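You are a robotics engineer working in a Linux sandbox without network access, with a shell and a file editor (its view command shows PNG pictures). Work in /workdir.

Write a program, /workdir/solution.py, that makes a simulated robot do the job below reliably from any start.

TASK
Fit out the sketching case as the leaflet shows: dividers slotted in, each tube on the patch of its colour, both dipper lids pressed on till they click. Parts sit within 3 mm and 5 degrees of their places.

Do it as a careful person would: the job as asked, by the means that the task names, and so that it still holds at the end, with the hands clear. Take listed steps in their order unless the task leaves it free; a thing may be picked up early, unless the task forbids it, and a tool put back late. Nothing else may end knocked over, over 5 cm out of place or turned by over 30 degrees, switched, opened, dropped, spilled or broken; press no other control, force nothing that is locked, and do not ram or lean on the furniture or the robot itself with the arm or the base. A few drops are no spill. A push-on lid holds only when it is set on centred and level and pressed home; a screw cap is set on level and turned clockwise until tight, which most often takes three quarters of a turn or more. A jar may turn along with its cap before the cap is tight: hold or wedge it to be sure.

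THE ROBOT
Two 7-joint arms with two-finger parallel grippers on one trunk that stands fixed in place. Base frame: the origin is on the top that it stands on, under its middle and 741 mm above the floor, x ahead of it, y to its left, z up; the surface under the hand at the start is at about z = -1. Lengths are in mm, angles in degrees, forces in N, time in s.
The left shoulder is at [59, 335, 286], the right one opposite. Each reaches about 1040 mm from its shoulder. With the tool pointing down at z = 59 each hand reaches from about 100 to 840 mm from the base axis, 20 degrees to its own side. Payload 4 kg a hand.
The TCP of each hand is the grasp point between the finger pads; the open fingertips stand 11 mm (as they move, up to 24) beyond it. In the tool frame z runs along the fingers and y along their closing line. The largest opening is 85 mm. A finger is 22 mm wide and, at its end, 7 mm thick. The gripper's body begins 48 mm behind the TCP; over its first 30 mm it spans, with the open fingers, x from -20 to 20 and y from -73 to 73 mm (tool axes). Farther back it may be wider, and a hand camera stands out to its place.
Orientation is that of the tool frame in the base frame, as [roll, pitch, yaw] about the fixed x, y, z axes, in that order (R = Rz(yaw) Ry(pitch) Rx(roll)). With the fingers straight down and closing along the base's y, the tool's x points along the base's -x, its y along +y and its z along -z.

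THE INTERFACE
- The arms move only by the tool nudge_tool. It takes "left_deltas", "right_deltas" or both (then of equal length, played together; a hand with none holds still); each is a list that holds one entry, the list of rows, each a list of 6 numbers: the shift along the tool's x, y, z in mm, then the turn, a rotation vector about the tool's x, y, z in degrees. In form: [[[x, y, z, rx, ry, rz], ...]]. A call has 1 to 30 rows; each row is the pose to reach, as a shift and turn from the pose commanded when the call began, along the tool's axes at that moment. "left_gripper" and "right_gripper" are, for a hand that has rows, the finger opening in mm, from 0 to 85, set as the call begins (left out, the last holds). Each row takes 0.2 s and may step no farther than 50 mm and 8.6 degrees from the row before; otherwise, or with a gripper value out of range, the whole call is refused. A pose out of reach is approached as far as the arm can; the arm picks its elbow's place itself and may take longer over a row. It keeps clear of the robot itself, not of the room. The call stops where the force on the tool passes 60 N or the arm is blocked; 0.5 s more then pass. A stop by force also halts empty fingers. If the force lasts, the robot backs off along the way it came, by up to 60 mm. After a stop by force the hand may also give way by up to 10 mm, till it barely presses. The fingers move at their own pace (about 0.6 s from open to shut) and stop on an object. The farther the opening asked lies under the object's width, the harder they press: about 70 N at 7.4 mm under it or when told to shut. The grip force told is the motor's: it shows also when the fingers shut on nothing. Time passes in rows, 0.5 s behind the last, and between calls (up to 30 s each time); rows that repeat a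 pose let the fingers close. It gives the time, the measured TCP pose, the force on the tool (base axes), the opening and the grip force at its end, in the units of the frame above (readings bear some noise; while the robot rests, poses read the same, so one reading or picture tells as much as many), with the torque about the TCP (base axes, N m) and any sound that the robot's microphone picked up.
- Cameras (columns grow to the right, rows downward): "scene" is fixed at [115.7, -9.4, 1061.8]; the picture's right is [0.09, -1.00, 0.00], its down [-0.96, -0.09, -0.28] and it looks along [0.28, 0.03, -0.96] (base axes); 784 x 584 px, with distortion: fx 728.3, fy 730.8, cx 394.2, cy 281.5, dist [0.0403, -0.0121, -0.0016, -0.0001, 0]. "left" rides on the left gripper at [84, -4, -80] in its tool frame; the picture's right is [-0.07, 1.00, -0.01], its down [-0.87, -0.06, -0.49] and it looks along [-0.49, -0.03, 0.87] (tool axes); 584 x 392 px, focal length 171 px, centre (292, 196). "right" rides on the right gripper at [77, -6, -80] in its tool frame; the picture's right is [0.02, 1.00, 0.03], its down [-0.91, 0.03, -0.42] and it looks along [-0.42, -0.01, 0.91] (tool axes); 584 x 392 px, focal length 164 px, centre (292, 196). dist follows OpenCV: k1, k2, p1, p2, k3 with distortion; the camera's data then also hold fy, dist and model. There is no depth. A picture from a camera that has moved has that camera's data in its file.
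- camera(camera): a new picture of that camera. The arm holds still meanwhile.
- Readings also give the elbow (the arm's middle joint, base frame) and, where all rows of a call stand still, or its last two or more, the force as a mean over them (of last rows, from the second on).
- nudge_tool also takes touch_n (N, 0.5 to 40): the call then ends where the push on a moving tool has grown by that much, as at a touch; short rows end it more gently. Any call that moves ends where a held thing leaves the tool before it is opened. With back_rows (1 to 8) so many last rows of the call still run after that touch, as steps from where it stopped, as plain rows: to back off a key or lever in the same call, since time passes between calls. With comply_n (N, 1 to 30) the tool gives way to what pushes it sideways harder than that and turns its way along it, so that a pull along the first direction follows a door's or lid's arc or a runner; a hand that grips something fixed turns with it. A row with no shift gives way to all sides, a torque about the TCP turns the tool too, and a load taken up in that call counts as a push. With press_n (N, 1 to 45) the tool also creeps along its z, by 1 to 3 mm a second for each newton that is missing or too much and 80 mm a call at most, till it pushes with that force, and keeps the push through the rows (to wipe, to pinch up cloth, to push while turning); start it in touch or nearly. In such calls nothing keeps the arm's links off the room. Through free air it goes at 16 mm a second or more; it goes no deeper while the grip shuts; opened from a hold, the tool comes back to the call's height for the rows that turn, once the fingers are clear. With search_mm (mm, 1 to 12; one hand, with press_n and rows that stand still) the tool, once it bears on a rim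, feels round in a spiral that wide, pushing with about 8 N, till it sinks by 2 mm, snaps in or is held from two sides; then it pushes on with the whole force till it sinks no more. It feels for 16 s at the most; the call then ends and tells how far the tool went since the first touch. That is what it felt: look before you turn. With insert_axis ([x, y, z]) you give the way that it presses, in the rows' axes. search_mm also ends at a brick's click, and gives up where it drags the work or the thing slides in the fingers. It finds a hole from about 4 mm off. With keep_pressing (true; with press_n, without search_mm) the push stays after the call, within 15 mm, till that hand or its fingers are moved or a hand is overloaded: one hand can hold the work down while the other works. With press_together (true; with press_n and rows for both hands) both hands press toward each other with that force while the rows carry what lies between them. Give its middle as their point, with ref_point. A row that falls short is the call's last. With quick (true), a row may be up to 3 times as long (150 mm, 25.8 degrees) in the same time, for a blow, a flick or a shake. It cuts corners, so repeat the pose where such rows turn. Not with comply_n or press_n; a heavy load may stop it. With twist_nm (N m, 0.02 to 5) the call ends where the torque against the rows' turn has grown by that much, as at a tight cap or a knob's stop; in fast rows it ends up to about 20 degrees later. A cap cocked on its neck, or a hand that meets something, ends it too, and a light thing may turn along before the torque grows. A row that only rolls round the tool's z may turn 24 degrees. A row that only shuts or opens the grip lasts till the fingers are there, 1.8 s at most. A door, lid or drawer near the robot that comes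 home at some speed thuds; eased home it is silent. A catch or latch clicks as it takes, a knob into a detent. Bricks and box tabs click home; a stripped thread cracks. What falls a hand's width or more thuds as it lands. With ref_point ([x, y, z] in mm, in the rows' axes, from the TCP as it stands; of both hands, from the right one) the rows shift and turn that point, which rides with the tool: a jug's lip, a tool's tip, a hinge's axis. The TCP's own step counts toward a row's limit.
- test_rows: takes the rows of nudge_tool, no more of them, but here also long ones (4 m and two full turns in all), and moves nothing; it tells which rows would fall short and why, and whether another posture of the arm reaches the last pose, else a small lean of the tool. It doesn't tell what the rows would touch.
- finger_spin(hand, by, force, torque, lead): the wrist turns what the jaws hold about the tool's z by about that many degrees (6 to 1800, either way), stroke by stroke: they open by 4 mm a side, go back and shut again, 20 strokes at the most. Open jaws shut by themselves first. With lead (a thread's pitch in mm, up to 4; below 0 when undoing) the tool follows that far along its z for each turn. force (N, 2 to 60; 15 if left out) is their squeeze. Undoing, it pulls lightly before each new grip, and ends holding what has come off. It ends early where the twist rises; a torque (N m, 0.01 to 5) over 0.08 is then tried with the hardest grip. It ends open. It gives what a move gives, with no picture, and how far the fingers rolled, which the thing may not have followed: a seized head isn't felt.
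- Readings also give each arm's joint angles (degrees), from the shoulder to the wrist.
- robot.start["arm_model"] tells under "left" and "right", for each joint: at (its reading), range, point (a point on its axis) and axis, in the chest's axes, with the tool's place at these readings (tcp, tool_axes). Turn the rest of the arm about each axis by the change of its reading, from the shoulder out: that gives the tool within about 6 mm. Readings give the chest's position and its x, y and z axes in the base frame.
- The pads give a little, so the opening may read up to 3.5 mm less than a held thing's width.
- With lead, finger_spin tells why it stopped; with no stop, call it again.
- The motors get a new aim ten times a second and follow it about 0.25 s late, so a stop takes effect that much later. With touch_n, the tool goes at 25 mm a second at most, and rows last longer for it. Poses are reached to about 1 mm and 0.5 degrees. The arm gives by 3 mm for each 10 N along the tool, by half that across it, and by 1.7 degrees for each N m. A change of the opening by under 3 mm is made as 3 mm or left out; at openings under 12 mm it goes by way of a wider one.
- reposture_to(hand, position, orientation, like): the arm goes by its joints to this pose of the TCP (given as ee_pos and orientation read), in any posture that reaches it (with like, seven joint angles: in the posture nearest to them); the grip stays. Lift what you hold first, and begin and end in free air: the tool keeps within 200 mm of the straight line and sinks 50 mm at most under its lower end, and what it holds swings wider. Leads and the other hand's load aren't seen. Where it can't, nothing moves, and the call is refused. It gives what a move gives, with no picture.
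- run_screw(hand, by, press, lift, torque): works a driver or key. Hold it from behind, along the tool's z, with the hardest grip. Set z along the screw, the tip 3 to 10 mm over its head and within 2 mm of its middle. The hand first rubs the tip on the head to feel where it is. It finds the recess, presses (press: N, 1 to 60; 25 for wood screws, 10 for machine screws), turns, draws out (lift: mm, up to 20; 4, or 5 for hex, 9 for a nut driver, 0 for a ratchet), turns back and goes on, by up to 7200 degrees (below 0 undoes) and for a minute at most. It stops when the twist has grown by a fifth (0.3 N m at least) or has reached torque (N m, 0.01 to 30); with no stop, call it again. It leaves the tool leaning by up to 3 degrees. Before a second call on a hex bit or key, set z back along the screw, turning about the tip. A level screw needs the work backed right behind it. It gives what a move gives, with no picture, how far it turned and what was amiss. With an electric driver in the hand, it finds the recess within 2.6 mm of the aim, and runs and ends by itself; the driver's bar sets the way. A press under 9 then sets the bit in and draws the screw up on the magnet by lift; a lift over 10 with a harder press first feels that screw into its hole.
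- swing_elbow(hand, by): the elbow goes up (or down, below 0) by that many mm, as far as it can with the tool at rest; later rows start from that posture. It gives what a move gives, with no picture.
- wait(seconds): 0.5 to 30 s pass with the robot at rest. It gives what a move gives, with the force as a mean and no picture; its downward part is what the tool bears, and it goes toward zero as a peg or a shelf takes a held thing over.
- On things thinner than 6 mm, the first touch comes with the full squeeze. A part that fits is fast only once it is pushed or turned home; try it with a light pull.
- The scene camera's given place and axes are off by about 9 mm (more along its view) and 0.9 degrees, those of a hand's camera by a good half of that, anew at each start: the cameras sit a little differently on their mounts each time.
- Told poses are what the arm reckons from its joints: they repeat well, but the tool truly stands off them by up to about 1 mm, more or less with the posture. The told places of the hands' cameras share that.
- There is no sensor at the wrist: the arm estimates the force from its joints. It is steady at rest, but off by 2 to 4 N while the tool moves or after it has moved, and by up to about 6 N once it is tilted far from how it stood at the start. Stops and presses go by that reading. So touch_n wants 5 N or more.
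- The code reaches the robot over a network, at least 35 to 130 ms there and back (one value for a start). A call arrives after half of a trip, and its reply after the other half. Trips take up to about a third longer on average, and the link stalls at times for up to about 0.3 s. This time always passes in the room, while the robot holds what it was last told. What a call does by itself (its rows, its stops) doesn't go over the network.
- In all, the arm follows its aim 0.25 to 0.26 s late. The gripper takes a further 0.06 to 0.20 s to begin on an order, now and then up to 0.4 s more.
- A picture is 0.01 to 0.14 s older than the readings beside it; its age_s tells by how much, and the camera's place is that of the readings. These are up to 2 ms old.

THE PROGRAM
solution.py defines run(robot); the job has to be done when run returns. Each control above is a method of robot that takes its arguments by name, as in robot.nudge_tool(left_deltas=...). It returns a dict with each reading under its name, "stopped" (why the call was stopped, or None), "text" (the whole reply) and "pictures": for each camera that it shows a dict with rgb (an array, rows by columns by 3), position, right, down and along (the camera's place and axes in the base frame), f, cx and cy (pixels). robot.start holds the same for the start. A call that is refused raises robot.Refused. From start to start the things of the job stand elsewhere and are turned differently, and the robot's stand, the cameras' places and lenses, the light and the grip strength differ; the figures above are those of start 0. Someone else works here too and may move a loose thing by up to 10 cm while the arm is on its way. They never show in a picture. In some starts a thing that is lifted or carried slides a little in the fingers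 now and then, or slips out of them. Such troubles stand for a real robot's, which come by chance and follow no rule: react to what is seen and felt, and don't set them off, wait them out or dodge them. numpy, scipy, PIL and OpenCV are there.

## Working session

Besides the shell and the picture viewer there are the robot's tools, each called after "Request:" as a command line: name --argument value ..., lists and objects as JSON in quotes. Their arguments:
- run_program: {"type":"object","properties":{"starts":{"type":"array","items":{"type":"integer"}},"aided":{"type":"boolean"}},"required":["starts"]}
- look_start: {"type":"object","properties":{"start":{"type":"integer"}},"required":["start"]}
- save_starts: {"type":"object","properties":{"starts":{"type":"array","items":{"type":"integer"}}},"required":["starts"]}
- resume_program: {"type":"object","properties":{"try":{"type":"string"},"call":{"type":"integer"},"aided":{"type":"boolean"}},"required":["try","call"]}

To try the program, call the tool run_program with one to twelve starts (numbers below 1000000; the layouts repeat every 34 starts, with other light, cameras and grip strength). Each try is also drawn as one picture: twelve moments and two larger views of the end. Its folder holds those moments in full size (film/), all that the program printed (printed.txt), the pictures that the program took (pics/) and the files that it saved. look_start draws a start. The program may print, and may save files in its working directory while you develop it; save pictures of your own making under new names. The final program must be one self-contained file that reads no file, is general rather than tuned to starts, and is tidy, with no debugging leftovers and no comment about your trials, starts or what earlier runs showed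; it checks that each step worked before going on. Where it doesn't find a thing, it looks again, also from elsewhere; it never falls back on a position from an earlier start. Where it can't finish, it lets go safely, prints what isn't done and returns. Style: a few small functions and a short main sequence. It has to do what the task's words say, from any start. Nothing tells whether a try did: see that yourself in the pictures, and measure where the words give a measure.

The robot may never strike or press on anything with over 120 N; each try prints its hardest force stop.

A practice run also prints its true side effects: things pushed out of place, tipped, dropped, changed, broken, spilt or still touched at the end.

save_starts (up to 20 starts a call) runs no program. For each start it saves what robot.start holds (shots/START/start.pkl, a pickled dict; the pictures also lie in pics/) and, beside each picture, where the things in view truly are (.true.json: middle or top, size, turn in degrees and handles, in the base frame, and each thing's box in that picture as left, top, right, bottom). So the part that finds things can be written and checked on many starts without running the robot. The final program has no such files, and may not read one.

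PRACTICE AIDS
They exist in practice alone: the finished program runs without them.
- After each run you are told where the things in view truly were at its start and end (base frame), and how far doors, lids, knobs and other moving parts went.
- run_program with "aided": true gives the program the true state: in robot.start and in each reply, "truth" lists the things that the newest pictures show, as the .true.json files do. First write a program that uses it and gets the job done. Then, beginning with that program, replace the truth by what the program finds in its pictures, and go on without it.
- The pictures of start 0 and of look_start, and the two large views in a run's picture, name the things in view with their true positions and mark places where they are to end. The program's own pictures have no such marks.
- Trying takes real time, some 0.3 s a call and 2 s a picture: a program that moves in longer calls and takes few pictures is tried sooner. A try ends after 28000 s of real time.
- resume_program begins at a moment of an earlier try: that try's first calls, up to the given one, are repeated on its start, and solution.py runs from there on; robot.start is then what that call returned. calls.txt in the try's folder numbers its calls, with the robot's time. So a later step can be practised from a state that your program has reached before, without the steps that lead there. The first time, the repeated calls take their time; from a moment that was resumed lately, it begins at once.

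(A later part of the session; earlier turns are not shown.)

```bash
cd /workdir && cat src/e_arm.py src/f_bench.py
```

```text
# ---------------------------------------------------------------- the arms

WRIST = np.array([[0, 0, -310, 52], [0, 0, -255, 46], [0, 0, -205, 46], [0, 0, -160, 46], [0, 0, -110, 40],
                  [45, 0, -185, 45], [92, -4, -92, 26]], float)  # balls round the wrist and camera: x, y, z, radius
POST = np.array([[0, 0, 10, 55], [0, 0, 70, 60], [-20, 0, 200, 40], [-40, 0, 320, 40]], float)
JOINT_STIFFNESS, TOOL_GIVE = 1.28e6, .3  # N mm per radian, mm per N
FINGER = Shape([('black', [(x, y, z) for x in (-half, half) for y, z in outline]) for half, outline in (
    (11, [(0, 0), (7, 0), (7, -37), (0, -37)]), (7, [(7.1, -.5), (11.5, -4), (13.5, -8), (14, -30)]),
    (15, [(14.1, -30), (33, -42), (7, -42)]))])


def pointing_down(azimuth, lean=0.):
    """The tool's attitude with its camera on the side of that azimuth, leaning toward the camera."""
    return turn(z=azimuth) @ turn(y=-lean) @ turn(x=180)


def finger_points(opening, finger=FINGER.points):
    """Points on the outside of the fingers and their links, in the tool's frame."""
    knuckle = box([-15, 15], [61.5 + .14 * opening], [-63, -72])
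    points = np.r_[finger + [0, opening / 2, fingertip(opening)], knuckle]
    return np.r_[points, points * [1, -1, 1]]


def gap(balls, others):
    return (norm(balls[:, None, :3] - others[:, :3]) - balls[:, None, 3] - others[:, 3]).min()


def clearance(thing, balls):
    return (thing.distance(balls[:, :3]) - balls[:, 3]).min()


class Arm:
    """One arm: its readings, its model, and moves that keep clear of the room and of the other arm."""

    def __init__(self, robot, name):
        self.robot, self.name, self.side, self.lens = robot, name, 1 if name == 'left' else -1, Lens()
        self.model = {key: np.array(value, float) for key, value in robot.start['arm_model'][name].items()}
        self.chest = np.array(robot.start['chest position'])
        self.shoulder = self.chest + self.model['point'][0]
        self.column = np.array([[*self.shoulder[:2], z, 50] for z in range(0, 300, 35)])
        self.room = self.clutter = self.partner = self.held = None
        self.clicked = False
        self.read(robot.start)

    def read(self, reply):
        def own(key):
            return np.array(reply[f'{self.name}_{key}'], float)
        self.pose = shift(*own('ee_pos'))
        self.pose[:3, :3] = Rotation.from_euler('xyz', own('orientation'), degrees=True).as_matrix()
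        self.joints, self.force, self.torque = own('joint angles'), own('contact_force'), own('ft_torque')
        self.opening, self.squeeze = float(own('width')), float(own('finger_force'))
        self.stopped = reply['stopped']
        self.clicked |= 'snap' in reply.get('heard', '')
        trace(self, reply)  #D

    def hand(self):
        return Thing(gripper(round(self.opening)), self.pose)

    def view_from(self, reply):
        return View(reply['pictures'][self.name], self.lens, self.hand())

    def picture(self):
        reply = self.robot.camera(camera=self.name)
        view = self.view_from(reply); record(self, view, reply); return view  #D
        return self.view_from(reply)

    def chain(self, joints):
        """The tool's pose, and a point on each joint's axis with its direction."""
        pose, points, axes = shift(*self.chest), [], []
        for point, axis, angle in zip(self.model['point'], self.model['axis'], joints - self.model['at']):
            points.append(moved(pose, point))
            axes.append(pose[:3, :3] @ axis)
            pose = pose @ about(point, axis * angle)
        tool = shift(*self.model['tcp'])
        tool[:3, :3] = self.model['tool_axes'].T
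        return pose @ tool, np.array(points), np.array(axes)

    def solve(self, pose, joints):
        """Joint angles near the given ones that reach the pose well inside their ranges, or None."""
        mobility = np.array([1, 1, .2, 1, .7, 1, 1])
        for _ in range(20):
            tool, points, axes = self.chain(joints)
            error = np.r_[pose[:3, 3] - tool[:3, 3], 300 * np.radians(rotvec(pose @ inverse(tool)))]
            if norm(error) < .5:
                joints = wrap(joints)
                low, high = self.model['range'].T
                return joints if (joints > low + [4, 4, 4, 16, 4, 4, 4]).all() and (joints < high - 4).all() else None
            jacobian = np.r_[np.cross(axes, tool[:3, 3] - points).T, 300 * axes.T] * mobility
            step = jacobian.T @ np.linalg.solve(jacobian @ jacobian.T + 50 * np.eye(6), error)
            joints = joints + np.degrees(mobility * step) * min(1, .5 / abs(step).max())
        return None

    def balls(self, joints, opening=None):
        """Balls that cover the arm's links, and balls that cover the hand and what it holds."""
        tool, points, _ = self.chain(joints)
        links = np.c_[np.r_[np.linspace(points[1], points[3], 8)[2:], np.linspace(points[3], points[5], 6)],
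                      np.linspace(62, 48, 12)]
        fine = finger_points(opening or self.opening, FINGER.corners)
        if self.held:
            fine = np.r_[fine, moved(self.held.pose, self.held.shape.corners)]
        return links, np.c_[moved(tool, np.r_[WRIST[:, :3], fine]), np.r_[WRIST[:, 3], np.zeros(len(fine))]]

    def clearances(self, joints, opening=None):
        """The free space round the links and round the hand."""
        robot = np.vstack([*self.partner.balls(self.partner.joints), self.partner.column, POST])
        links, hand = self.balls(joints, opening)
        return (min(clearance(self.room, links), gap(links, robot) - 12),
                min(clearance(self.room, hand), gap(hand, np.r_[robot, self.column]) - 12,
                    clearance(self.clutter, hand[:len(WRIST)]) + 15))

    def posture(self, pose, margin=15, opening=None):
        """Joint angles that reach the pose with that much free space, or None."""
        azimuth = heading(moved(pose, WRIST[0, :3]) - self.shoulder)
        upright = turn(*swing(pose[:3, 2], -UP)) @ pose
        roll = self.side * wrap(azimuth - heading(upright[:, 0]))
        best, most = None, 5
        for twist in (0, 15, -20, 35, -40, 55):
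            joints = self.solve(pose, np.array([-self.side * azimuth - .8 * twist, 35, twist, 100, 0, 45, roll]))
            if joints is not None:
                links, hand = self.clearances(joints, opening)
                if hand < margin:
                    return None
                if links > most:
                    best, most = joints, links
                if most > 45:
                    break
        return best

    def reaches(self, pose):
        """Whether the arm can come straight down to a pose."""
        return all(self.posture(shift(z=rise) @ pose) is not None for rise in (0, 55))

    def way_is_free(self, *stops):
        def free_space(joints):
            return np.r_[self.clearances(joints), clearance(self.clutter, self.balls(joints)[1])]
        needed = np.minimum(np.minimum(free_space(stops[0]), free_space(stops[-1])) - 2, [25, 15, 5])
        return all((free_space(joints) > needed).all() for a, b in zip(stops, stops[1:])
                   for joints in np.linspace(a, b, int(abs(b - a).max() / 6) + 3))

    def raised(self, joints):
        higher = self.solve(shift(z=90) @ self.chain(joints)[0], joints)
        return joints if higher is None else higher

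    def routes(self, goal):
        """Ways to a posture: the direct one, from above, by places over the middle of the work, by random detours."""
        yield [goal]
        up, over = self.raised(self.joints), self.raised(goal)
        yield from ([(up + over) / 2, goal], [up, over, goal])
        for place in ((0, 60, 170), (-60, -120, 170), (-60, 0, 260), (-60, 120, 380), (0, -150, 380)):
            point = moved(self.room.pose, place)
            hub = self.posture(shift(*point) @ pointing_down(heading(point - self.shoulder)))
            if hub is not None:
                first, last = np.r_[hub[:6], self.joints[6]], np.r_[hub[:6], goal[6]]
                yield from ([(first + last) / 2, goal], [first, last, goal], [up, first, last, over, goal])
        chance, (low, high) = np.random.default_rng(0), self.model['range'].T
        for spread in np.linspace(3, 25, 80):
            stop = self.joints + chance.uniform(0, 1, 7) * (goal - self.joints) + chance.normal(0, spread, 7)
            yield [np.clip(stop, low + 8, high - 8), goal]

    def visit(self, pose, margin=15):
        """Go through free air to a pose; tells whether there was a way."""
        joints = self.posture(pose, margin)
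        if joints is None:
            return False
        if abs(joints - self.joints).max() < 12 and self.way_is_free(self.joints, joints):
            self.move(pose)
            return True
        for route in self.routes(joints):
            if self.way_is_free(self.joints, *route):
                with contextlib.suppress(self.robot.Refused):
                    for stop in route:
                        self.reposture(pose if stop is joints else self.chain(stop)[0], stop)
                    return True
                log('refused')  #D
        return False

    def travel(self, pose, margin=15):
        if not self.visit(pose, margin):
            raise Trouble('the arm has no free way there')

    def reposture(self, pose, joints):
        angles = Rotation.from_matrix(pose[:3, :3]).as_euler('xyz', degrees=True)
        self.read(self.robot.reposture_to(hand=self.name, position=pose[:3, 3].tolist(),
                                          orientation=angles.tolist(), like=joints.tolist()))
        if self.stopped:
            raise Trouble(self.stopped)

    def play(self, rows, **options):
        self.read(self.robot.nudge_tool(**{self.name + '_deltas': [np.array(rows).tolist()]}, **options))

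    def feel(self, *poses, speed=200., **options):
        """Go straight through the poses, as far as the tool gets."""
        rows = []
        for start, goal in zip((self.pose, *poses), poses):
            step = difference(start, goal)
            count = min(int(max(norm(step[:3]) / (.2 * speed), norm(step[3:]) / 8)) + 1, 29 // len(poses))
            rows += [difference(self.pose, nudged(start, step * (k + 1) / count)) for k in range(count)]
        self.play(rows + rows[-1:], **options)
        if not self.held and 'left the tool' in (self.stopped or ''):  # the fingers had only borne on something
            self.feel(poses[-1], speed=speed, **options)

    def move(self, *poses, **options):
        """Go straight through the poses, to the end."""
        self.feel(*poses, **options)
        if self.stopped or norm(difference(self.pose, poses[-1])[:3]) > 15:
            raise Trouble(self.stopped or 'the arm fell short')

    def bear(self, force):
        """Push down by about that much more, aiming so that the arm's give doesn't shove the tool sideways."""
        tool, points, axes = self.chain(self.joints)
        levers = np.cross(axes, tool[:3, 3] - points)
        self.feel(shift(*-force * (levers[:, 2] @ levers / JOINT_STIFFNESS + TOOL_GIVE * UP)) @ self.pose, speed=15)

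    def grip(self, opening):
        self.play(np.zeros((1, 6)), **{self.name + '_gripper': float(np.clip(opening, 0, 85))})

    def look(self, target, distance, azimuth, lean=0., spread=(0, 30, -30, 60, -60, 100, -100, 140, -140)):
        """A picture of a point from about that side, as a list that is empty if no such pose is in reach."""
        for extra in spread:
            pose = shift(*target) @ pointing_down(azimuth + extra, lean) @ shift(.17 * distance - 80, 0, 80 - distance)
            if self.visit(pose, 20):
                return [self.picture()]
        return []


# ---------------------------------------------------------------- the bench

ROOM = Shape([  # what the arms keep out of, round the middle of the board: wall, leaflet, cabinet
    (None, box([-2000, 2000], [432, 900], [-900, 2000])),
    (None, np.r_[box([195, 440], [-265, 265], [TABLE]), box([328, 410], [-265, 265], [262])]),
    (None, box([120, 900], [-1200, -475], [-900, 170]))])
CLUTTER = Shape([(None, box([-900, 900], [-900, 900], [-100, 42]))])
OPEN_VIEWS = [(160, -60, 90), (190, -200, 90), (190, -330, 90), (60, -330, 90), (60, -200, 90), (-70, -200, 90),
              (-70, -330, 90), (-190, -310, 90), (-200, -180, 90), (-190, -50, 90)]  # x, y, the camera's side
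RACK_VIEWS = [(-190, 50, 90), (160, 70, 90), (30, 210, 90), (70, 200, -90), (30, 310, -90), (-130, 280, -90), (-110, 170, -90)]
SEEN_WELL = .3


def spot_case(view):
    """A score and a rough pose for the case, from its coloured patches in one picture."""
    patches, plans, found = Shape(PATCHES[:4]), Plans([view], shift(450, 0, 12), (400, 400)), []
    for yaw in (*range(-15, 16, 3), *range(165, 196, 3)):
        score = correlate(plans.at(0, PAINTS[:4])[2:], templates(patches, PAINTS[:4], turn(z=yaw))[2:])
        peak = np.unravel_index(score.argmax(), score.shape)
        found.append((score[peak], plans.frame @ shift(*plans.points[peak]) @ turn(z=yaw)))
    return max(found, key=lambda entry: entry[0])


def balance_colours(views, case, scale):
    """Set a camera's white balance by the white patch."""
    white = moved(case.pose, scale * box(np.linspace(15, 85, 8), [-95, -100, -105], [0]))
    seen = np.median([view.colours(view.project(white)[None])[0] for view in views], (0, 1))
    views[0].lens.balance *= np.float32([185, 180, 170] / seen)


class Bench:
    """The arms, the case and the parts, as far as they are known."""

    def __init__(self, robot):
        self.robot, self.scene_lens, self.overviews = robot, Lens(), []
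        self.arms = left, right = Arm(robot, 'left'), Arm(robot, 'right')
        left.partner, right.partner = right, left
        score, pose = max((spot_case(arm.view_from(robot.start)) for arm in self.arms), key=lambda entry: entry[0])
        log('spot', score, pose[:3, 3], heading(pose[:, 0]))  #D
        self.scale, self.case = 1., Thing(None, pose)
        self.set_board(pose)
        self.rack_arm, self.open_arm = (left, right) if pose[0, 0] > 0 else (right, left)
        self.seats, self.loose, self.lost, self.failed_grasps = [], [], {}, []

    def set_board(self, pose):
        self.board = shift(*pose[:3, 3]) @ turn(z=heading(pose[:, 0]))
        self.ground, self.stands = (Thing(Shape(solids, self.scale), self.board) for solids in (GROUND, stands()))
        for arm in self.arms:
            arm.room, arm.clutter = Thing(ROOM, self.board), Thing(CLUTTER, self.board)

    def rise(self, arm):
        """Lift a hand straight up, clear of all that lies on the table."""
        lift = self.board[2, 3] + 85 - arm.pose[2, 3]
        if lift > 3:
            arm.move(shift(z=lift / 4) @ arm.pose, shift(z=lift) @ arm.pose, speed=100)

    def parking(self, arm):
        """A pose up and aside, out of the other arm's way and the scene camera's sight."""
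        ahead = np.sign(self.board[0, 0])
        along = moved(inverse(self.board), arm.shoulder)[0] + 330 * ahead
        place = moved(self.board, [along, 325 if arm is self.rack_arm else -540, 380])
        return shift(*place) @ pointing_down(heading(ahead * self.board[:, 0]))

    def park(self, arm):
        if norm(difference(arm.pose, self.parking(arm))) > 10:
            arm.travel(self.parking(arm))

    def calibrate(self, arm):
        """Look at the empty case from all sides, to learn its place and size and how the camera sits."""
        target = moved(self.case.pose, [35, 15, 0])
        azimuth, views = heading(target - arm.shoulder), []
        for distance, side, lean in ((260, 130, 10), (170, 90, 25), (170, 20, -10), (200, -60, 25), (170, -100, 0),
                                     (190, -150, 20)):
            views += arm.look(target, distance, azimuth - arm.side * side, lean)
        case, scale = calibrate(PATCHES[:4], self.scale, self.case.pose, views, (20, 14, 10, 6, 4),
                                [30, 30, 15, .01, .01, 5, 4, 4, 6, .5, .5, .5, .002])
        case, scale = calibrate(PATCHES[:4], scale, case.pose, views, (4, 3, 2),
                                [30, 30, 15, .1, .1, 5, 8, 8, 12, 1, 1, 1, .1])
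        balance_colours(views, case, scale)
        self.case, self.scale = calibrate(empty_case(), scale, case.pose, views, (3, 2, 2, 1.5, 1.5),
                                          [30, 30, 15, .1, .1, 5, 8, 8, 12, 1, 1, 1, .1])
        log('cal', arm.name, len(views), self.case.position, rotvec(self.case.pose), '%.4f' % self.scale, difference(np.eye(4), arm.lens.mount), arm.lens.balance)  #D
        return views

    def calibrate_scene(self, view):
        leeway = [.001] * 6 + [8, 8, 12, 1, 1, 1, 1e-5]
        view.lens.mount = inverse(view.told) @ shift(*(self.case.pose - spot_case(view)[1])[:3, 3]) @ view.told
        calibrate(PATCHES[:4], self.scale, self.case.pose, [view], (6, 4, 3), leeway)
        balance_colours([view], self.case, self.scale)
        calibrate(empty_case(), self.scale, self.case.pose, [view], (3, 2, 1.5), leeway)

    def overview(self):
        """Keep a picture of the whole table, to tell later where a part has gone."""
        for arm in sorted(self.arms, key=lambda arm: arm.pose[2, 3]):
            self.park(arm)
        self.overviews.append(View(self.robot.camera(camera='scene')['pictures']['scene'], self.scene_lens))
        record(None, self.overviews[-1], {})  #D

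    def take_stock(self):
        """Learn where the case and all the parts are."""
        self.overview()
        views = []
        for arm in (self.open_arm, self.rack_arm):
            self.park(arm.partner)
            views += self.calibrate(arm)
            self.set_board(self.case.pose)
            views += self.survey(arm)
        self.calibrate_scene(self.overviews[-1])
        self.seats, plans = leaflet(self.scale), Plans(views, self.board, (320, 450))
        for kind in sorted(dict.fromkeys(seat.kind for seat in self.seats), key=lambda k: k.name == 'dipper'):
            self.search(kind, plans)

    def survey(self, arm, turned=0):
        self.park(arm.partner)
        return [view for x, y, azimuth in (RACK_VIEWS if arm is self.rack_arm else OPEN_VIEWS)
                for view in arm.look(moved(self.board, [x, y, 0]), 195, heading(self.board[:, 0]) + azimuth + turned)]

    def placed(self):
        return [Thing(seat.kind, self.case.pose @ seat.found) for seat in self.seats if seat.found is not None]

    def around(self, point, reach=100, but=None):
        """The known things near a point."""
        return [thing for thing in (self.case, self.stands, *self.loose, *self.placed())
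                if thing is not but and thing.distance(point[None])[0] < reach]

    def over_case(self, point):
        return (abs(moved(inverse(self.case.pose), point)[:2]) < self.case.shape.corners.max(0)[:2]).all()

    def arms_for(self, point):
        """The arms, the one on the point's side first."""
        return (self.rack_arm, self.open_arm)[::1 if moved(inverse(self.board), point)[1] > 40 else -1]

    def missing(self, kind):
        return (sum(seat.kind is kind and seat.found is None for seat in self.seats)
                - sum(part.shape is kind for part in self.loose))

    def lose(self, part):
        """Count no more on where a loose part lay."""
        self.loose.remove(part)
        self.lost[part.shape] = part

    def search(self, kind, plans):
        """Add the missing parts of a kind that lie about in the plans to the known ones."""
        def vacant(pose):
            return not self.over_case(pose[:3, 3]) and not self.around(pose[:3, 3], 6)
        poses, found = itertools.islice(sightings(kind, plans, stances(kind, self.scale)), 40), []
        for pose in itertools.islice(filter(vacant, poses), self.missing(kind) + 2):
            views = nearest_views(plans.views, pose[:3, 3])
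            if len(views) > 1:
                found.append(identify(kind, pose, views, self.around(pose[:3, 3]), self.ground))
        for part in sorted(found, key=lambda thing: -thing.support):
            if part.support > SEEN_WELL and self.missing(kind) and vacant(part.pose):
                self.loose.append(part)
            log('found' if part in self.loose else '  not', told(part, self.board))  #D

    def likely_places(self, old):
        """Where the table changed while a part left its old place, and that place itself."""
        points = moved(old.pose, .8 * old.shape.points)[None]
        steps = [Changes(pair, self.board, (380, 450)) for pair in zip(self.overviews, self.overviews[1:])]
        step = next((step for step in steps[::-1] if step.amount(points).mean() > .4), steps[-1])
        log('changes', np.array([step.amount(points).mean() for step in steps[-6:]]), steps.index(step) - len(steps))  #D
        poses = itertools.islice(sightings(old.shape, step, fallen_stances(old.shape)), 3)
        return [*sorted(poses, key=lambda pose: norm((pose - old.pose)[:2, 3]) < 10), old.pose]

    def examine(self, kind, pose):
        """Look at a place from all round, for a part that may lie there anyhow."""
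        point, views = pose[:3, 3], []
        for arm in self.arms_for(point):
            if len(views) < 3:
                self.park(arm.partner)
                arm.grip(85)
                views = [view for spot in box([-55, 55], [-60, 60], [0])[[0, 1, 3, 2]]
                         for view in arm.look(point + spot, 180, heading(point - arm.shoulder) - 60 * arm.side)]
        if not views:
            return Thing(kind, pose)
        others = self.around(point, 100 + kind.half[0])
        part = best_of(identify(kind, start, views, others, self.ground)
                       for start in tumbled(kind, pose, self.overviews[-1].pose[:3, 3], views, others))
        log('examined', moved(inverse(self.board), point), [v.number for v in views], told(part, self.board), true_miss(part))  #D
        return part

    def look_for(self, kind):
        """Find a missing part: where the table has changed, then all over it from new sides."""
        if kind in self.lost:
            part = Thing(kind, None)
            for pose in self.likely_places(self.lost[kind]):
                if part.support < .55:
                    part = best_of([part, self.examine(kind, pose)])
            if part.support > SEEN_WELL:
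                part.fallen = True
                self.loose.append(part)
        if self.missing(kind):
            turned = 50 * len(self.overviews) % 150 - 50
            self.search(kind, Plans(sum((self.survey(arm, turned) for arm in self.arms), []), self.board, (350, 450)))

    def fit_case(self, views, others=()):
        return fit(self.case.shape, self.case.pose, views, [5, 5, 1, .05, .05, 2], (6, 4, 2, 1.5), [*self.placed(), *others])

    def follow_case(self, views, others=()):
        case = self.fit_case(views, others)
        log('case', difference(self.case.pose, case.pose), 'support', case.support)  #D
        if case.support < .2:
            raise Trouble('the case is not where it was')
        self.case = case
```

```bash
cd /workdir && cat src/g_planning.py src/h_handling.py
```

```text
# ---------------------------------------------------------------- choosing a grasp

HOVER, LET_GO = 55, 4  # height from which a part is looked at; least opening beyond its width to let it go
HIGHEST_DROP, REGRASP = 28, 38  # costs, in mm of drop: the most for setting a part in; that of setting it aside first
Plan = collections.namedtuple('Plan', 'cost grasp tool opening')


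def tilt(tool):
    return norm(swing(tool[:3, 2], -UP))


def effort(start, tool):
    """A cost for turning the tool to a pose, which favours an upright one."""
    return tilt(tool) / 4 + norm(difference(start, tool)[3:]) / 90


def finger_room(things, tool, *openings):
    points = moved(tool, np.vstack([finger_points(opening) for opening in openings]))
    return min([thing.distance(points).min() for thing in things], default=99)


def above(bench, tool, hold, height):
    """The tool's pose raised until the part that it holds is that high over the case's floor."""
    return shift(z=bench.case.position[2] + height - moved(tool @ hold.pose, hold.shape.corners)[:, 2].min()) @ tool


def hover_pose(bench, tool):
    hover = tool @ shift(z=-HOVER)
    return shift(z=max(0, bench.board[2, 3] + 75 - hover[2, 3])) @ hover


def headroom(bench, tool, opening):
    """How far above a pose the fingers have to stay, not to meet the case or what is in it."""
    points = moved(tool, finger_points(opening))
    points = points[points[:, 2] < points[:, 2].min() + 25]
    things = bench.ground, *bench.around(points.mean(0), 45)
    return 40 * (1 - min(thing.free_share(points + 40 * UP, points, .7).min() for thing in things))


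def release_pose(bench, target, hold):
    """The lowest tool pose from which to let a part go onto its target; a tube's flat end goes down first."""
    part, back = bench.case.pose @ target, inverse(hold.pose)
    end, axis = moved(part, [-hold.shape.half[0], 0, 0]), unit(np.cross(part[:3, 0], UP))
    for angle in range(21 if hold.shape.family == 'tube' else 1):
        tool = about(end, angle * axis) @ part @ back
        rise = headroom(bench, tool, hold.width + LET_GO)
        if rise < 1:
            break
    return shift(z=rise) @ tool


def way_in(bench, arm, seat, hold, start):
    """The cost and the best of the part's equal poses in a seat that the arm can reach with this hold, or None."""
    options = []
    for symmetry in seat.kind.symmetries:
        tool = bench.case.pose @ seat.pose @ symmetry @ inverse(hold.pose)
        if tilt(tool) < 32:
            options.append((headroom(bench, tool, hold.width + LET_GO) + effort(start, tool), seat.pose @ symmetry))
    for cost, target in cheapest(options):
        if cost < HIGHEST_DROP and arm.reaches(release_pose(bench, target, hold)):
            return cost, target
    return REGRASP, None


def alike(a, b):
    """Whether the fingertips of two tool poses close on about the same spots."""
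    return abs(a[:, 1] @ b[:, 1]) > .9 and norm((a - b) @ [0, 0, 22, 1]) < 12


def plan_grasp(bench, arm, part, seat):
    """The best way for an arm to take a part for its seat, or None."""
    kind, things = part.shape, bench.around(part.position, 120, part)

    def crowding(tool, width, spare):
        return ((16 - spare) / 2 + 2 * max(0, 4 - finger_room(things, tool, width, width + spare)) ** 2
                + 10 * max(0, 1.5 - finger_room([bench.ground], tool, width, width + spare)) ** 2)
    options, best = [], None
    for symmetry, grasp in itertools.product(kind.symmetries, kind.grasps):
        tool = part.pose @ symmetry @ grasp.tool
        if tool[2, 2] < -.66:
            roll = abs(wrap(heading(tool[:, 0]) - heading(tool[:3, 3] - arm.shoulder)))
            failures = sum(alike(tool, failed) for failed in bench.failed_grasps)
            options.append((grasp.cost + tilt(tool) / 8 + roll / 90 + 25 * failures, grasp, tool))
    for least, grasp, tool in cheapest(options):
        bound = best.cost if best else 150
        if least > bound - 3:
            break
        cost, spare = min((least + crowding(tool, grasp.hold.width, spare), spare) for spare in (16, 11, 6))
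        opening = grasp.hold.width + grasp.spare + spare
        if cost < bound and all(arm.posture(pose, 6, opening) is not None for pose in (tool, hover_pose(bench, tool))):
            cost += way_in(bench, arm, seat, grasp.hold, tool)[0]
            if cost < bound:
                best = Plan(cost, grasp, tool, opening)
    return best


def waypoints(bench, arm, seat):
    """Places by which a small part is carried, so as not to pass over cells that are still empty."""
    (x, y), start = seat.pose[:2, 3], moved(inverse(bench.case.pose), arm.pose[:3, 3])
    if seat.kind.half[0] > 60 or bench.over_case(arm.pose[:3, 3]):
        return []
    places = [(-165, -185), (-165, y)][start[0] < -130 or start[1] > 0:] if seat.base else [(x, -185)]
    return [moved(bench.case.pose, [*place, 0]) for place in places]


def spare_place(bench, arm):
    """A tool pose that sets the held part on a free place near the case, as nearly at rest as the arm can."""
    hold, things, spots = arm.held, bench.around(bench.board[:3, 3], 999), []
    footprint = box(np.linspace(-1, 1, 15) * hold.shape.half[0], np.linspace(-1, 1, 4) * (hold.shape.half[1] + 12), [0])
    places = np.r_[box(range(-120, 121, 20), range(-330, -170, 20), [BOARD]), box([-235], range(-150, 151, 50), [TABLE])]
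    for place, yaw in itertools.product(bench.scale * places, range(0, 360, 45)):
        spot = bench.board @ shift(*place) @ turn(z=yaw) @ hold.shape.rest
        room = min(thing.distance(moved(spot, footprint)).min() for thing in things)
        if room > 5 and (place[0] > -200 or yaw % 180 == 90):
            spots.append((abs(place[0]) / 40 - min(room, 30), spot, place[2]))
    for (_, spot, level), most in itertools.product(cheapest(spots)[:30], (45, 30, 15, 0)):
        tool = min((spot @ symmetry @ inverse(hold.pose) for symmetry in hold.shape.symmetries),
                   key=lambda pose: effort(arm.pose, pose))
        tool = about(spot[:3, 3], unit(swing(tool[:3, 2], -UP)) * max(0, tilt(tool) - most)) @ tool
        tool = above(bench, tool, hold, level)
        rise = headroom(bench, tool, hold.width + LET_GO)
        if rise < 12 and arm.reaches(shift(z=rise) @ tool):
            return shift(z=rise) @ tool
    raise Trouble('there is no place to set it down')


def hands_gap(relative, opening, other_opening):
    """The space between a hand and another one at that pose in its frame."""
    def one_way(pose, own, other):
        fingers = np.c_[finger_points(own), np.zeros(len(finger_points(own)))]
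        return clearance(Thing(gripper(round(other)), pose), np.r_[WRIST, fingers])
    return min(one_way(relative, opening, other_opening), one_way(inverse(relative), other_opening, opening),
               gap(WRIST, np.c_[moved(relative, WRIST[:, :3]), WRIST[:, 3]]))


def takeovers(bench, giver, seat):
    """Grasps with which the other hand could take the held part and set it in, and its pose in the giver's frame."""
    hold, options = giver.held, []
    for symmetry, grasp in itertools.product(seat.kind.symmetries, seat.kind.usual_grasps):
        relative = hold.pose @ symmetry @ grasp.tool
        if relative[2, 2] < .3 and grasp.cost < 12 and not grasp.spare:
            room = min(hands_gap(relative, hold.width + extra, grasp.hold.width + 16 - extra) for extra in (0, 16))
            options += [(grasp.cost - min(room, 15), grasp, relative)] * int(room > 4)
    for _, grasp, relative in cheapest(options)[:12]:
        if way_in(bench, giver.partner, seat, grasp.hold, giver.pose)[1] is not None:
            yield grasp, relative


def meeting_poses(bench, giver, relative):
    """Poses of the giver's tool in which the two hands lean toward each other, each from its own side."""
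    options = []
    for lean, spin, skew in itertools.product(range(0, 91, 15), range(0, 360, 30), (0, 30, -30)):
        taking = turn(z=skew) @ turn(x=lean * giver.side) @ pointing_down(spin)
        giving = taking @ inverse(relative)
        giving[:3, 3] = 0
        options.append((max(lean, tilt(giving)) + 40 * giving[1, 2] * giver.side + abs(skew) / 6, giving))
    places = [(-40, 0), (-40, -220)][::-1 if giver.held.shape.round else 1]
    for place, height, (_, giving) in itertools.product(places, (100, 150), cheapest(options)[:24]):
        yield shift(*moved(bench.board, [*place, height])) @ giving


def plan_hand_over(bench, giver, seat):
    """The taker's grasp, its pose in the giver's frame, and the giver's pose."""
    taker, joints = giver.partner, giver.joints
    try:
        giver.joints = giver.posture(bench.parking(giver))
        for grasp, relative in list(takeovers(bench, giver, seat)):
            for pose in meeting_poses(bench, giver, relative):
                giver.joints = giver.posture(pose)
                if giver.joints is not None:
                    hovering = taker.posture(pose @ relative @ shift(z=-HOVER), 4, grasp.hold.width + 16)
                    if hovering is not None and taker.solve(pose @ relative, hovering) is not None:
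                        return grasp, relative, pose
    finally:
        giver.joints = joints
    raise Trouble('the other hand cannot take it over')


# ---------------------------------------------------------------- taking a part and setting it down

def side_views(arm, point, hover):
    """Pictures of a point from both sides of a hovering pose."""
    views = []
    for side in sorted((-65, 65), key=lambda y: norm(moved(hover, [0, y, 0]) - arm.pose[:3, 3])):
        for back in (40, 0, -50):
            pose = shift(*point[:2], hover[2, 3] + 10) @ pointing_down(heading(hover[:, 0])) @ shift(-back, side)
            if arm.visit(pose):
                views.append(arm.picture())
                break
    return views


def choose(bench, seat):
    """A loose part for the seat, the arm that can take it, and how; one that may lie on others comes first."""
    def rank(part):
        return not part.fallen, norm(part.position - bench.case.position) - 20 * part.position[2] * seat.kind.round
    parts = [part for part in bench.loose if part.shape is seat.kind]
    for part in sorted(parts, key=rank):
        for arm in bench.arms_for(part.position):
            bench.park(arm.partner)
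            plan = plan_grasp(bench, arm, part, seat)
            if plan:
                log('plan', arm.name, plan.cost, plan.opening, 'tilt', tilt(plan.tool))  #D
                return part, arm, plan
    raise Trouble('neither hand can take it' if parts else 'it is nowhere to be seen')


def look_closely(bench, arm, part, hover):
    """Hover over a loose part and see how it lies."""
    views = side_views(arm, part.position, hover)
    arm.travel(hover, 2)
    views.append(arm.picture())
    bench.lose(part)
    others = bench.around(part.position)
    seen = identify(part.shape, part.pose, views, others, bench.ground)
    last = fit(part.shape, seen.pose, views[-1:], [.5] * 6, (1.5,), others)
    log('seen', told(seen, bench.board), 'moved', difference(part.pose, seen.pose), STATE['both'], 'last', last.outlined, len(views))  #D
    if seen.support < SEEN_WELL or last.outlined < .5 * seen.outlined:
        raise Trouble('it is no longer there')
    bench.loose.append(seen)
    return seen


def feel_which_way_up(bench, arm, lid):
    """Tell a lid's hollow side from its top by touch."""
    upright = lid.pose @ turn(x=180 * (lid.pose[2, 2] < 0))
    tool = min((upright @ spin @ lid.shape.pressing for spin in lid.shape.symmetries), key=lambda pose: effort(arm.pose, pose))
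    arm.grip(0)
    arm.travel(shift(z=50) @ tool)
    arm.feel(tool @ shift(z=8), touch_n=5)
    lid.pose = upright @ turn(x=180 * (difference(tool, arm.pose)[2] > 4))
    log('felt lid', difference(tool, arm.pose)[2])  #D
    bench.rise(arm)


def close_on(arm, tool, hold):
    """Go in from the hovering pose and shut the fingers on a part."""
    arm.move(tool @ shift(z=-35))
    arm.feel(tool, touch_n=7)
    if norm(arm.pose[:3, 3] - tool[:3, 3]) > 3:
        raise Trouble('the fingers met something')
    arm.grip(hold.width - hold.shape.squeeze)
    log('gripped', hold.shape.name, arm.opening - hold.width, arm.squeeze)  #D
    off_aim = nudged(np.eye(4), difference(tool, arm.pose) * [1, 0, 1, 0, 1, 0])
    arm.held = Hold(hold.shape, inverse(off_aim) @ hold.pose, hold.width)


def pick(bench, seat):
    """Take up a part for the seat; gives the arm that holds it."""
    known, arm, plan = choose(bench, seat)
    arm.grip(plan.opening)
    part = look_closely(bench, arm, known, hover_pose(bench, plan.tool))
    if known.fallen and seat.base and abs(part.pose[2, 2]) > .97:
        feel_which_way_up(bench, arm, part)
    part.fallen, plan = known.fallen, plan_grasp(bench, arm, part, seat)
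    if not plan:
        raise Trouble('it lies otherwise than it did')
    if abs(plan.opening - arm.opening) > 2:
        arm.grip(plan.opening)
    if norm(difference(arm.pose, hover_pose(bench, plan.tool))) > 8:
        arm.travel(hover_pose(bench, plan.tool), 2)
    bench.lose(part)
    bench.failed_grasps.append(plan.tool)
    close_on(arm, plan.tool, plan.grasp.hold)
    arm.move(shift(z=12) @ arm.pose, speed=30)
    arm.move(max(above(bench, arm.pose, arm.held, 55), arm.pose, key=lambda pose: pose[2, 3]), speed=100)
    check_hold(bench, arm, arm.picture())
    bench.failed_grasps.clear()
    return arm


def refit_held(arm, views, others=(), sideways=.5):
    """The held part as it shows in the views, should it have slid between the pads."""
    kind, closing = arm.held.shape, abs(arm.held.pose[1, :3])
    leeway = kind.fixable * np.maximum(sideways, np.r_[6 * (1 - closing ** 2), 10 * closing])
    slides = box([-6, 0, 6], [0, 5], np.array([-400, 0, 400]) / kind.half[0])
    starts = [arm.pose @ shift(x, 0, z) @ about(15 * UP, [0, pitch, 0]) @ arm.held.pose for x, z, pitch in slides]
    return best_of(fit(kind, start, views, leeway, (6, 4, 3, 2, 1.5), others) for start in starts)


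def second_opinion(bench, arm, own_view):
    """Let the other hand's camera see from the side how the held part sits."""
    other, point = arm.partner, moved(arm.pose, arm.held.position)
    closing = arm.pose[:3, 1] * np.sign(arm.pose[1, 1] * arm.side)
    views = [view for side in (-30, 30) for view in other.look(point, 250, heading(closing) + side, -55)]
    if views:
        offset = bench.case.pose @ inverse(bench.fit_case(views, [arm.hand()]).pose)  # between the arms' reckonings
        for view in views:
            view.told, view.blockers = offset @ view.told, (*view.blockers, arm.hand())
    bench.park(other)
    seen = refit_held(arm, [own_view, *views])
    log('SECOND', [v.number for v in views], difference(arm.pose @ arm.held.pose, seen.pose), seen.outlined)  #D
    true_hold(arm, seen.pose)  #D
    return seen


def check_hold(bench, arm, view, in_doubt=False):
    """See that the part is still in the fingers, and how it sits there now."""
    kind, pose = arm.held.shape, arm.pose @ arm.held.pose
    seen, slid = fit(kind, pose, [view], kind.fixable * [1, .5, .7, .5, 1, .5], (3, 2, 1.5)), refit_held(arm, [view])
    log('hold', difference(pose, seen.pose), seen.outlined, 'slid', difference(pose, slid.pose), slid.outlined, 'w', arm.opening - arm.held.width, arm.squeeze)  #D
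    true_hold(arm, pose)  #D
    if not (slid.support > .6 * SEEN_WELL if kind.name == 'sponge' else arm.squeeze > 5 and arm.opening > 2):
        arm.held = None
        raise Trouble('it is not in the fingers')
    if in_doubt or seen.outlined < .7 * slid.outlined:
        seen = second_opinion(bench, arm, view)
    arm.held.pose = inverse(arm.pose) @ seen.pose
    return seen


def hand_over(bench, giver, seat):
    """Pass the held part to the other hand, which takes it the right way up."""
    taker, (grasp, relative, pose) = giver.partner, plan_hand_over(bench, giver, seat)
    giver.travel(pose)
    taker.grip(grasp.hold.width + 16)
    hover = giver.pose @ relative @ shift(z=-HOVER)
    views = [taker.picture() for side in (-50, 50) if taker.visit(hover @ shift(-20, side, -30), 2)]
    taker.travel(hover, 2)
    part = refit_held(giver, [*views, taker.picture()], [giver.hand()], sideways=3)
    log('HANDOVER', len(views), difference(giver.pose @ giver.held.pose, part.pose), part.support)  #D
    close_on(taker, part.pose @ inverse(giver.held.pose) @ relative, grasp.hold)
    giver.held = None
    giver.grip(giver.opening + 16)
    giver.move(giver.pose @ shift(z=-70), speed=60)
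    bench.park(giver)
    check_hold(bench, taker, taker.picture())
    return taker


def aim(bench, arm, target):
    """The tool pose from which to let the part go, from one picture of both the part and the case."""
    view = arm.picture()
    bench.follow_case([view], [Thing(arm.held.shape, arm.pose @ arm.held.pose)])
    check_hold(bench, arm, view)
    return release_pose(bench, target, arm.held)


def lower(arm, goal):
    """Lower the part; where it lands on an edge, sway it under a light push. Tells whether it went down."""
    arm.feel(goal, touch_n=6)
    for sway in (0, 1, 2):
        if arm.pose[2, 3] < goal[2, 3] + 2.5:
            break
        log('sway', sway, difference(goal, arm.pose))  #D
        arm.bear(8)
        steps = sway * np.array([[0, 1], [0, -1], [1, 0], [-1, 0], [0, 0]])
        arm.feel(*(arm.pose @ shift(*step) for step in steps), speed=6)
        arm.bear(-8)
        arm.feel(shift(z=goal[2, 3] - arm.pose[2, 3]) @ arm.pose, speed=10, touch_n=6)
    return arm.pose[2, 3] < goal[2, 3] + 3.5


def let_go(bench, arm):
    """Open the fingers as wide as there is room, and lift the hand clear."""
    things, width, arm.held = [bench.ground, *bench.around(arm.pose[:3, 3])], arm.held.width, None
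    arm.grip(width + next((extra for extra in (16, 12, 8) if finger_room(things, arm.pose, width + extra) > .3), LET_GO))
    bench.rise(arm)


def carry(bench, arm, seat):
    """Bring the held part over its seat; gives the pose in the case that it is to have."""
    target = way_in(bench, arm, seat.on_base(), arm.held, arm.pose)[1]
    if target is None:
        raise Trouble('it needs a better grip')
    goal = above(bench, release_pose(bench, target, arm.held), arm.held, 50)
    stops = [shift(*(place - goal[:3, 3])[:2]) @ goal for place in waypoints(bench, arm, seat)]
    sabotage(bench, arm, [*stops, goal])  #D
    for stop in stops:
        arm.visit(stop)
    arm.travel(goal)
    return target


def place(bench, arm, seat):
    """Set the held part into its seat."""
    for _ in range(3):
        target = carry(bench, arm, seat)
        arm.move(above(bench, aim(bench, arm, target), arm.held, WALL_TOP * bench.scale + 7))
        goal = aim(bench, arm, target)
        if norm((goal - arm.pose)[:2, 3]) > 1.5:
            arm.move(above(bench, goal, arm.held, WALL_TOP * bench.scale + 7))
        if lower(arm, goal):
            log('down', seat.kind.name, difference(bench.case.pose @ target, arm.pose @ arm.held.pose), 'short', arm.pose[2, 3] - goal[2, 3])  #D
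            return let_go(bench, arm)
        arm.move(above(bench, arm.pose, arm.held, 50), speed=60)
        check_hold(bench, arm, arm.picture(), in_doubt=True)
    raise Trouble('it does not go down into its seat')


def put_aside(bench, arm):
    """Set the held part down on a free place."""
    tool = spare_place(bench, arm)
    arm.travel(above(bench, tool, arm.held, 50))
    arm.feel(tool, touch_n=6)
    let_go(bench, arm)
```

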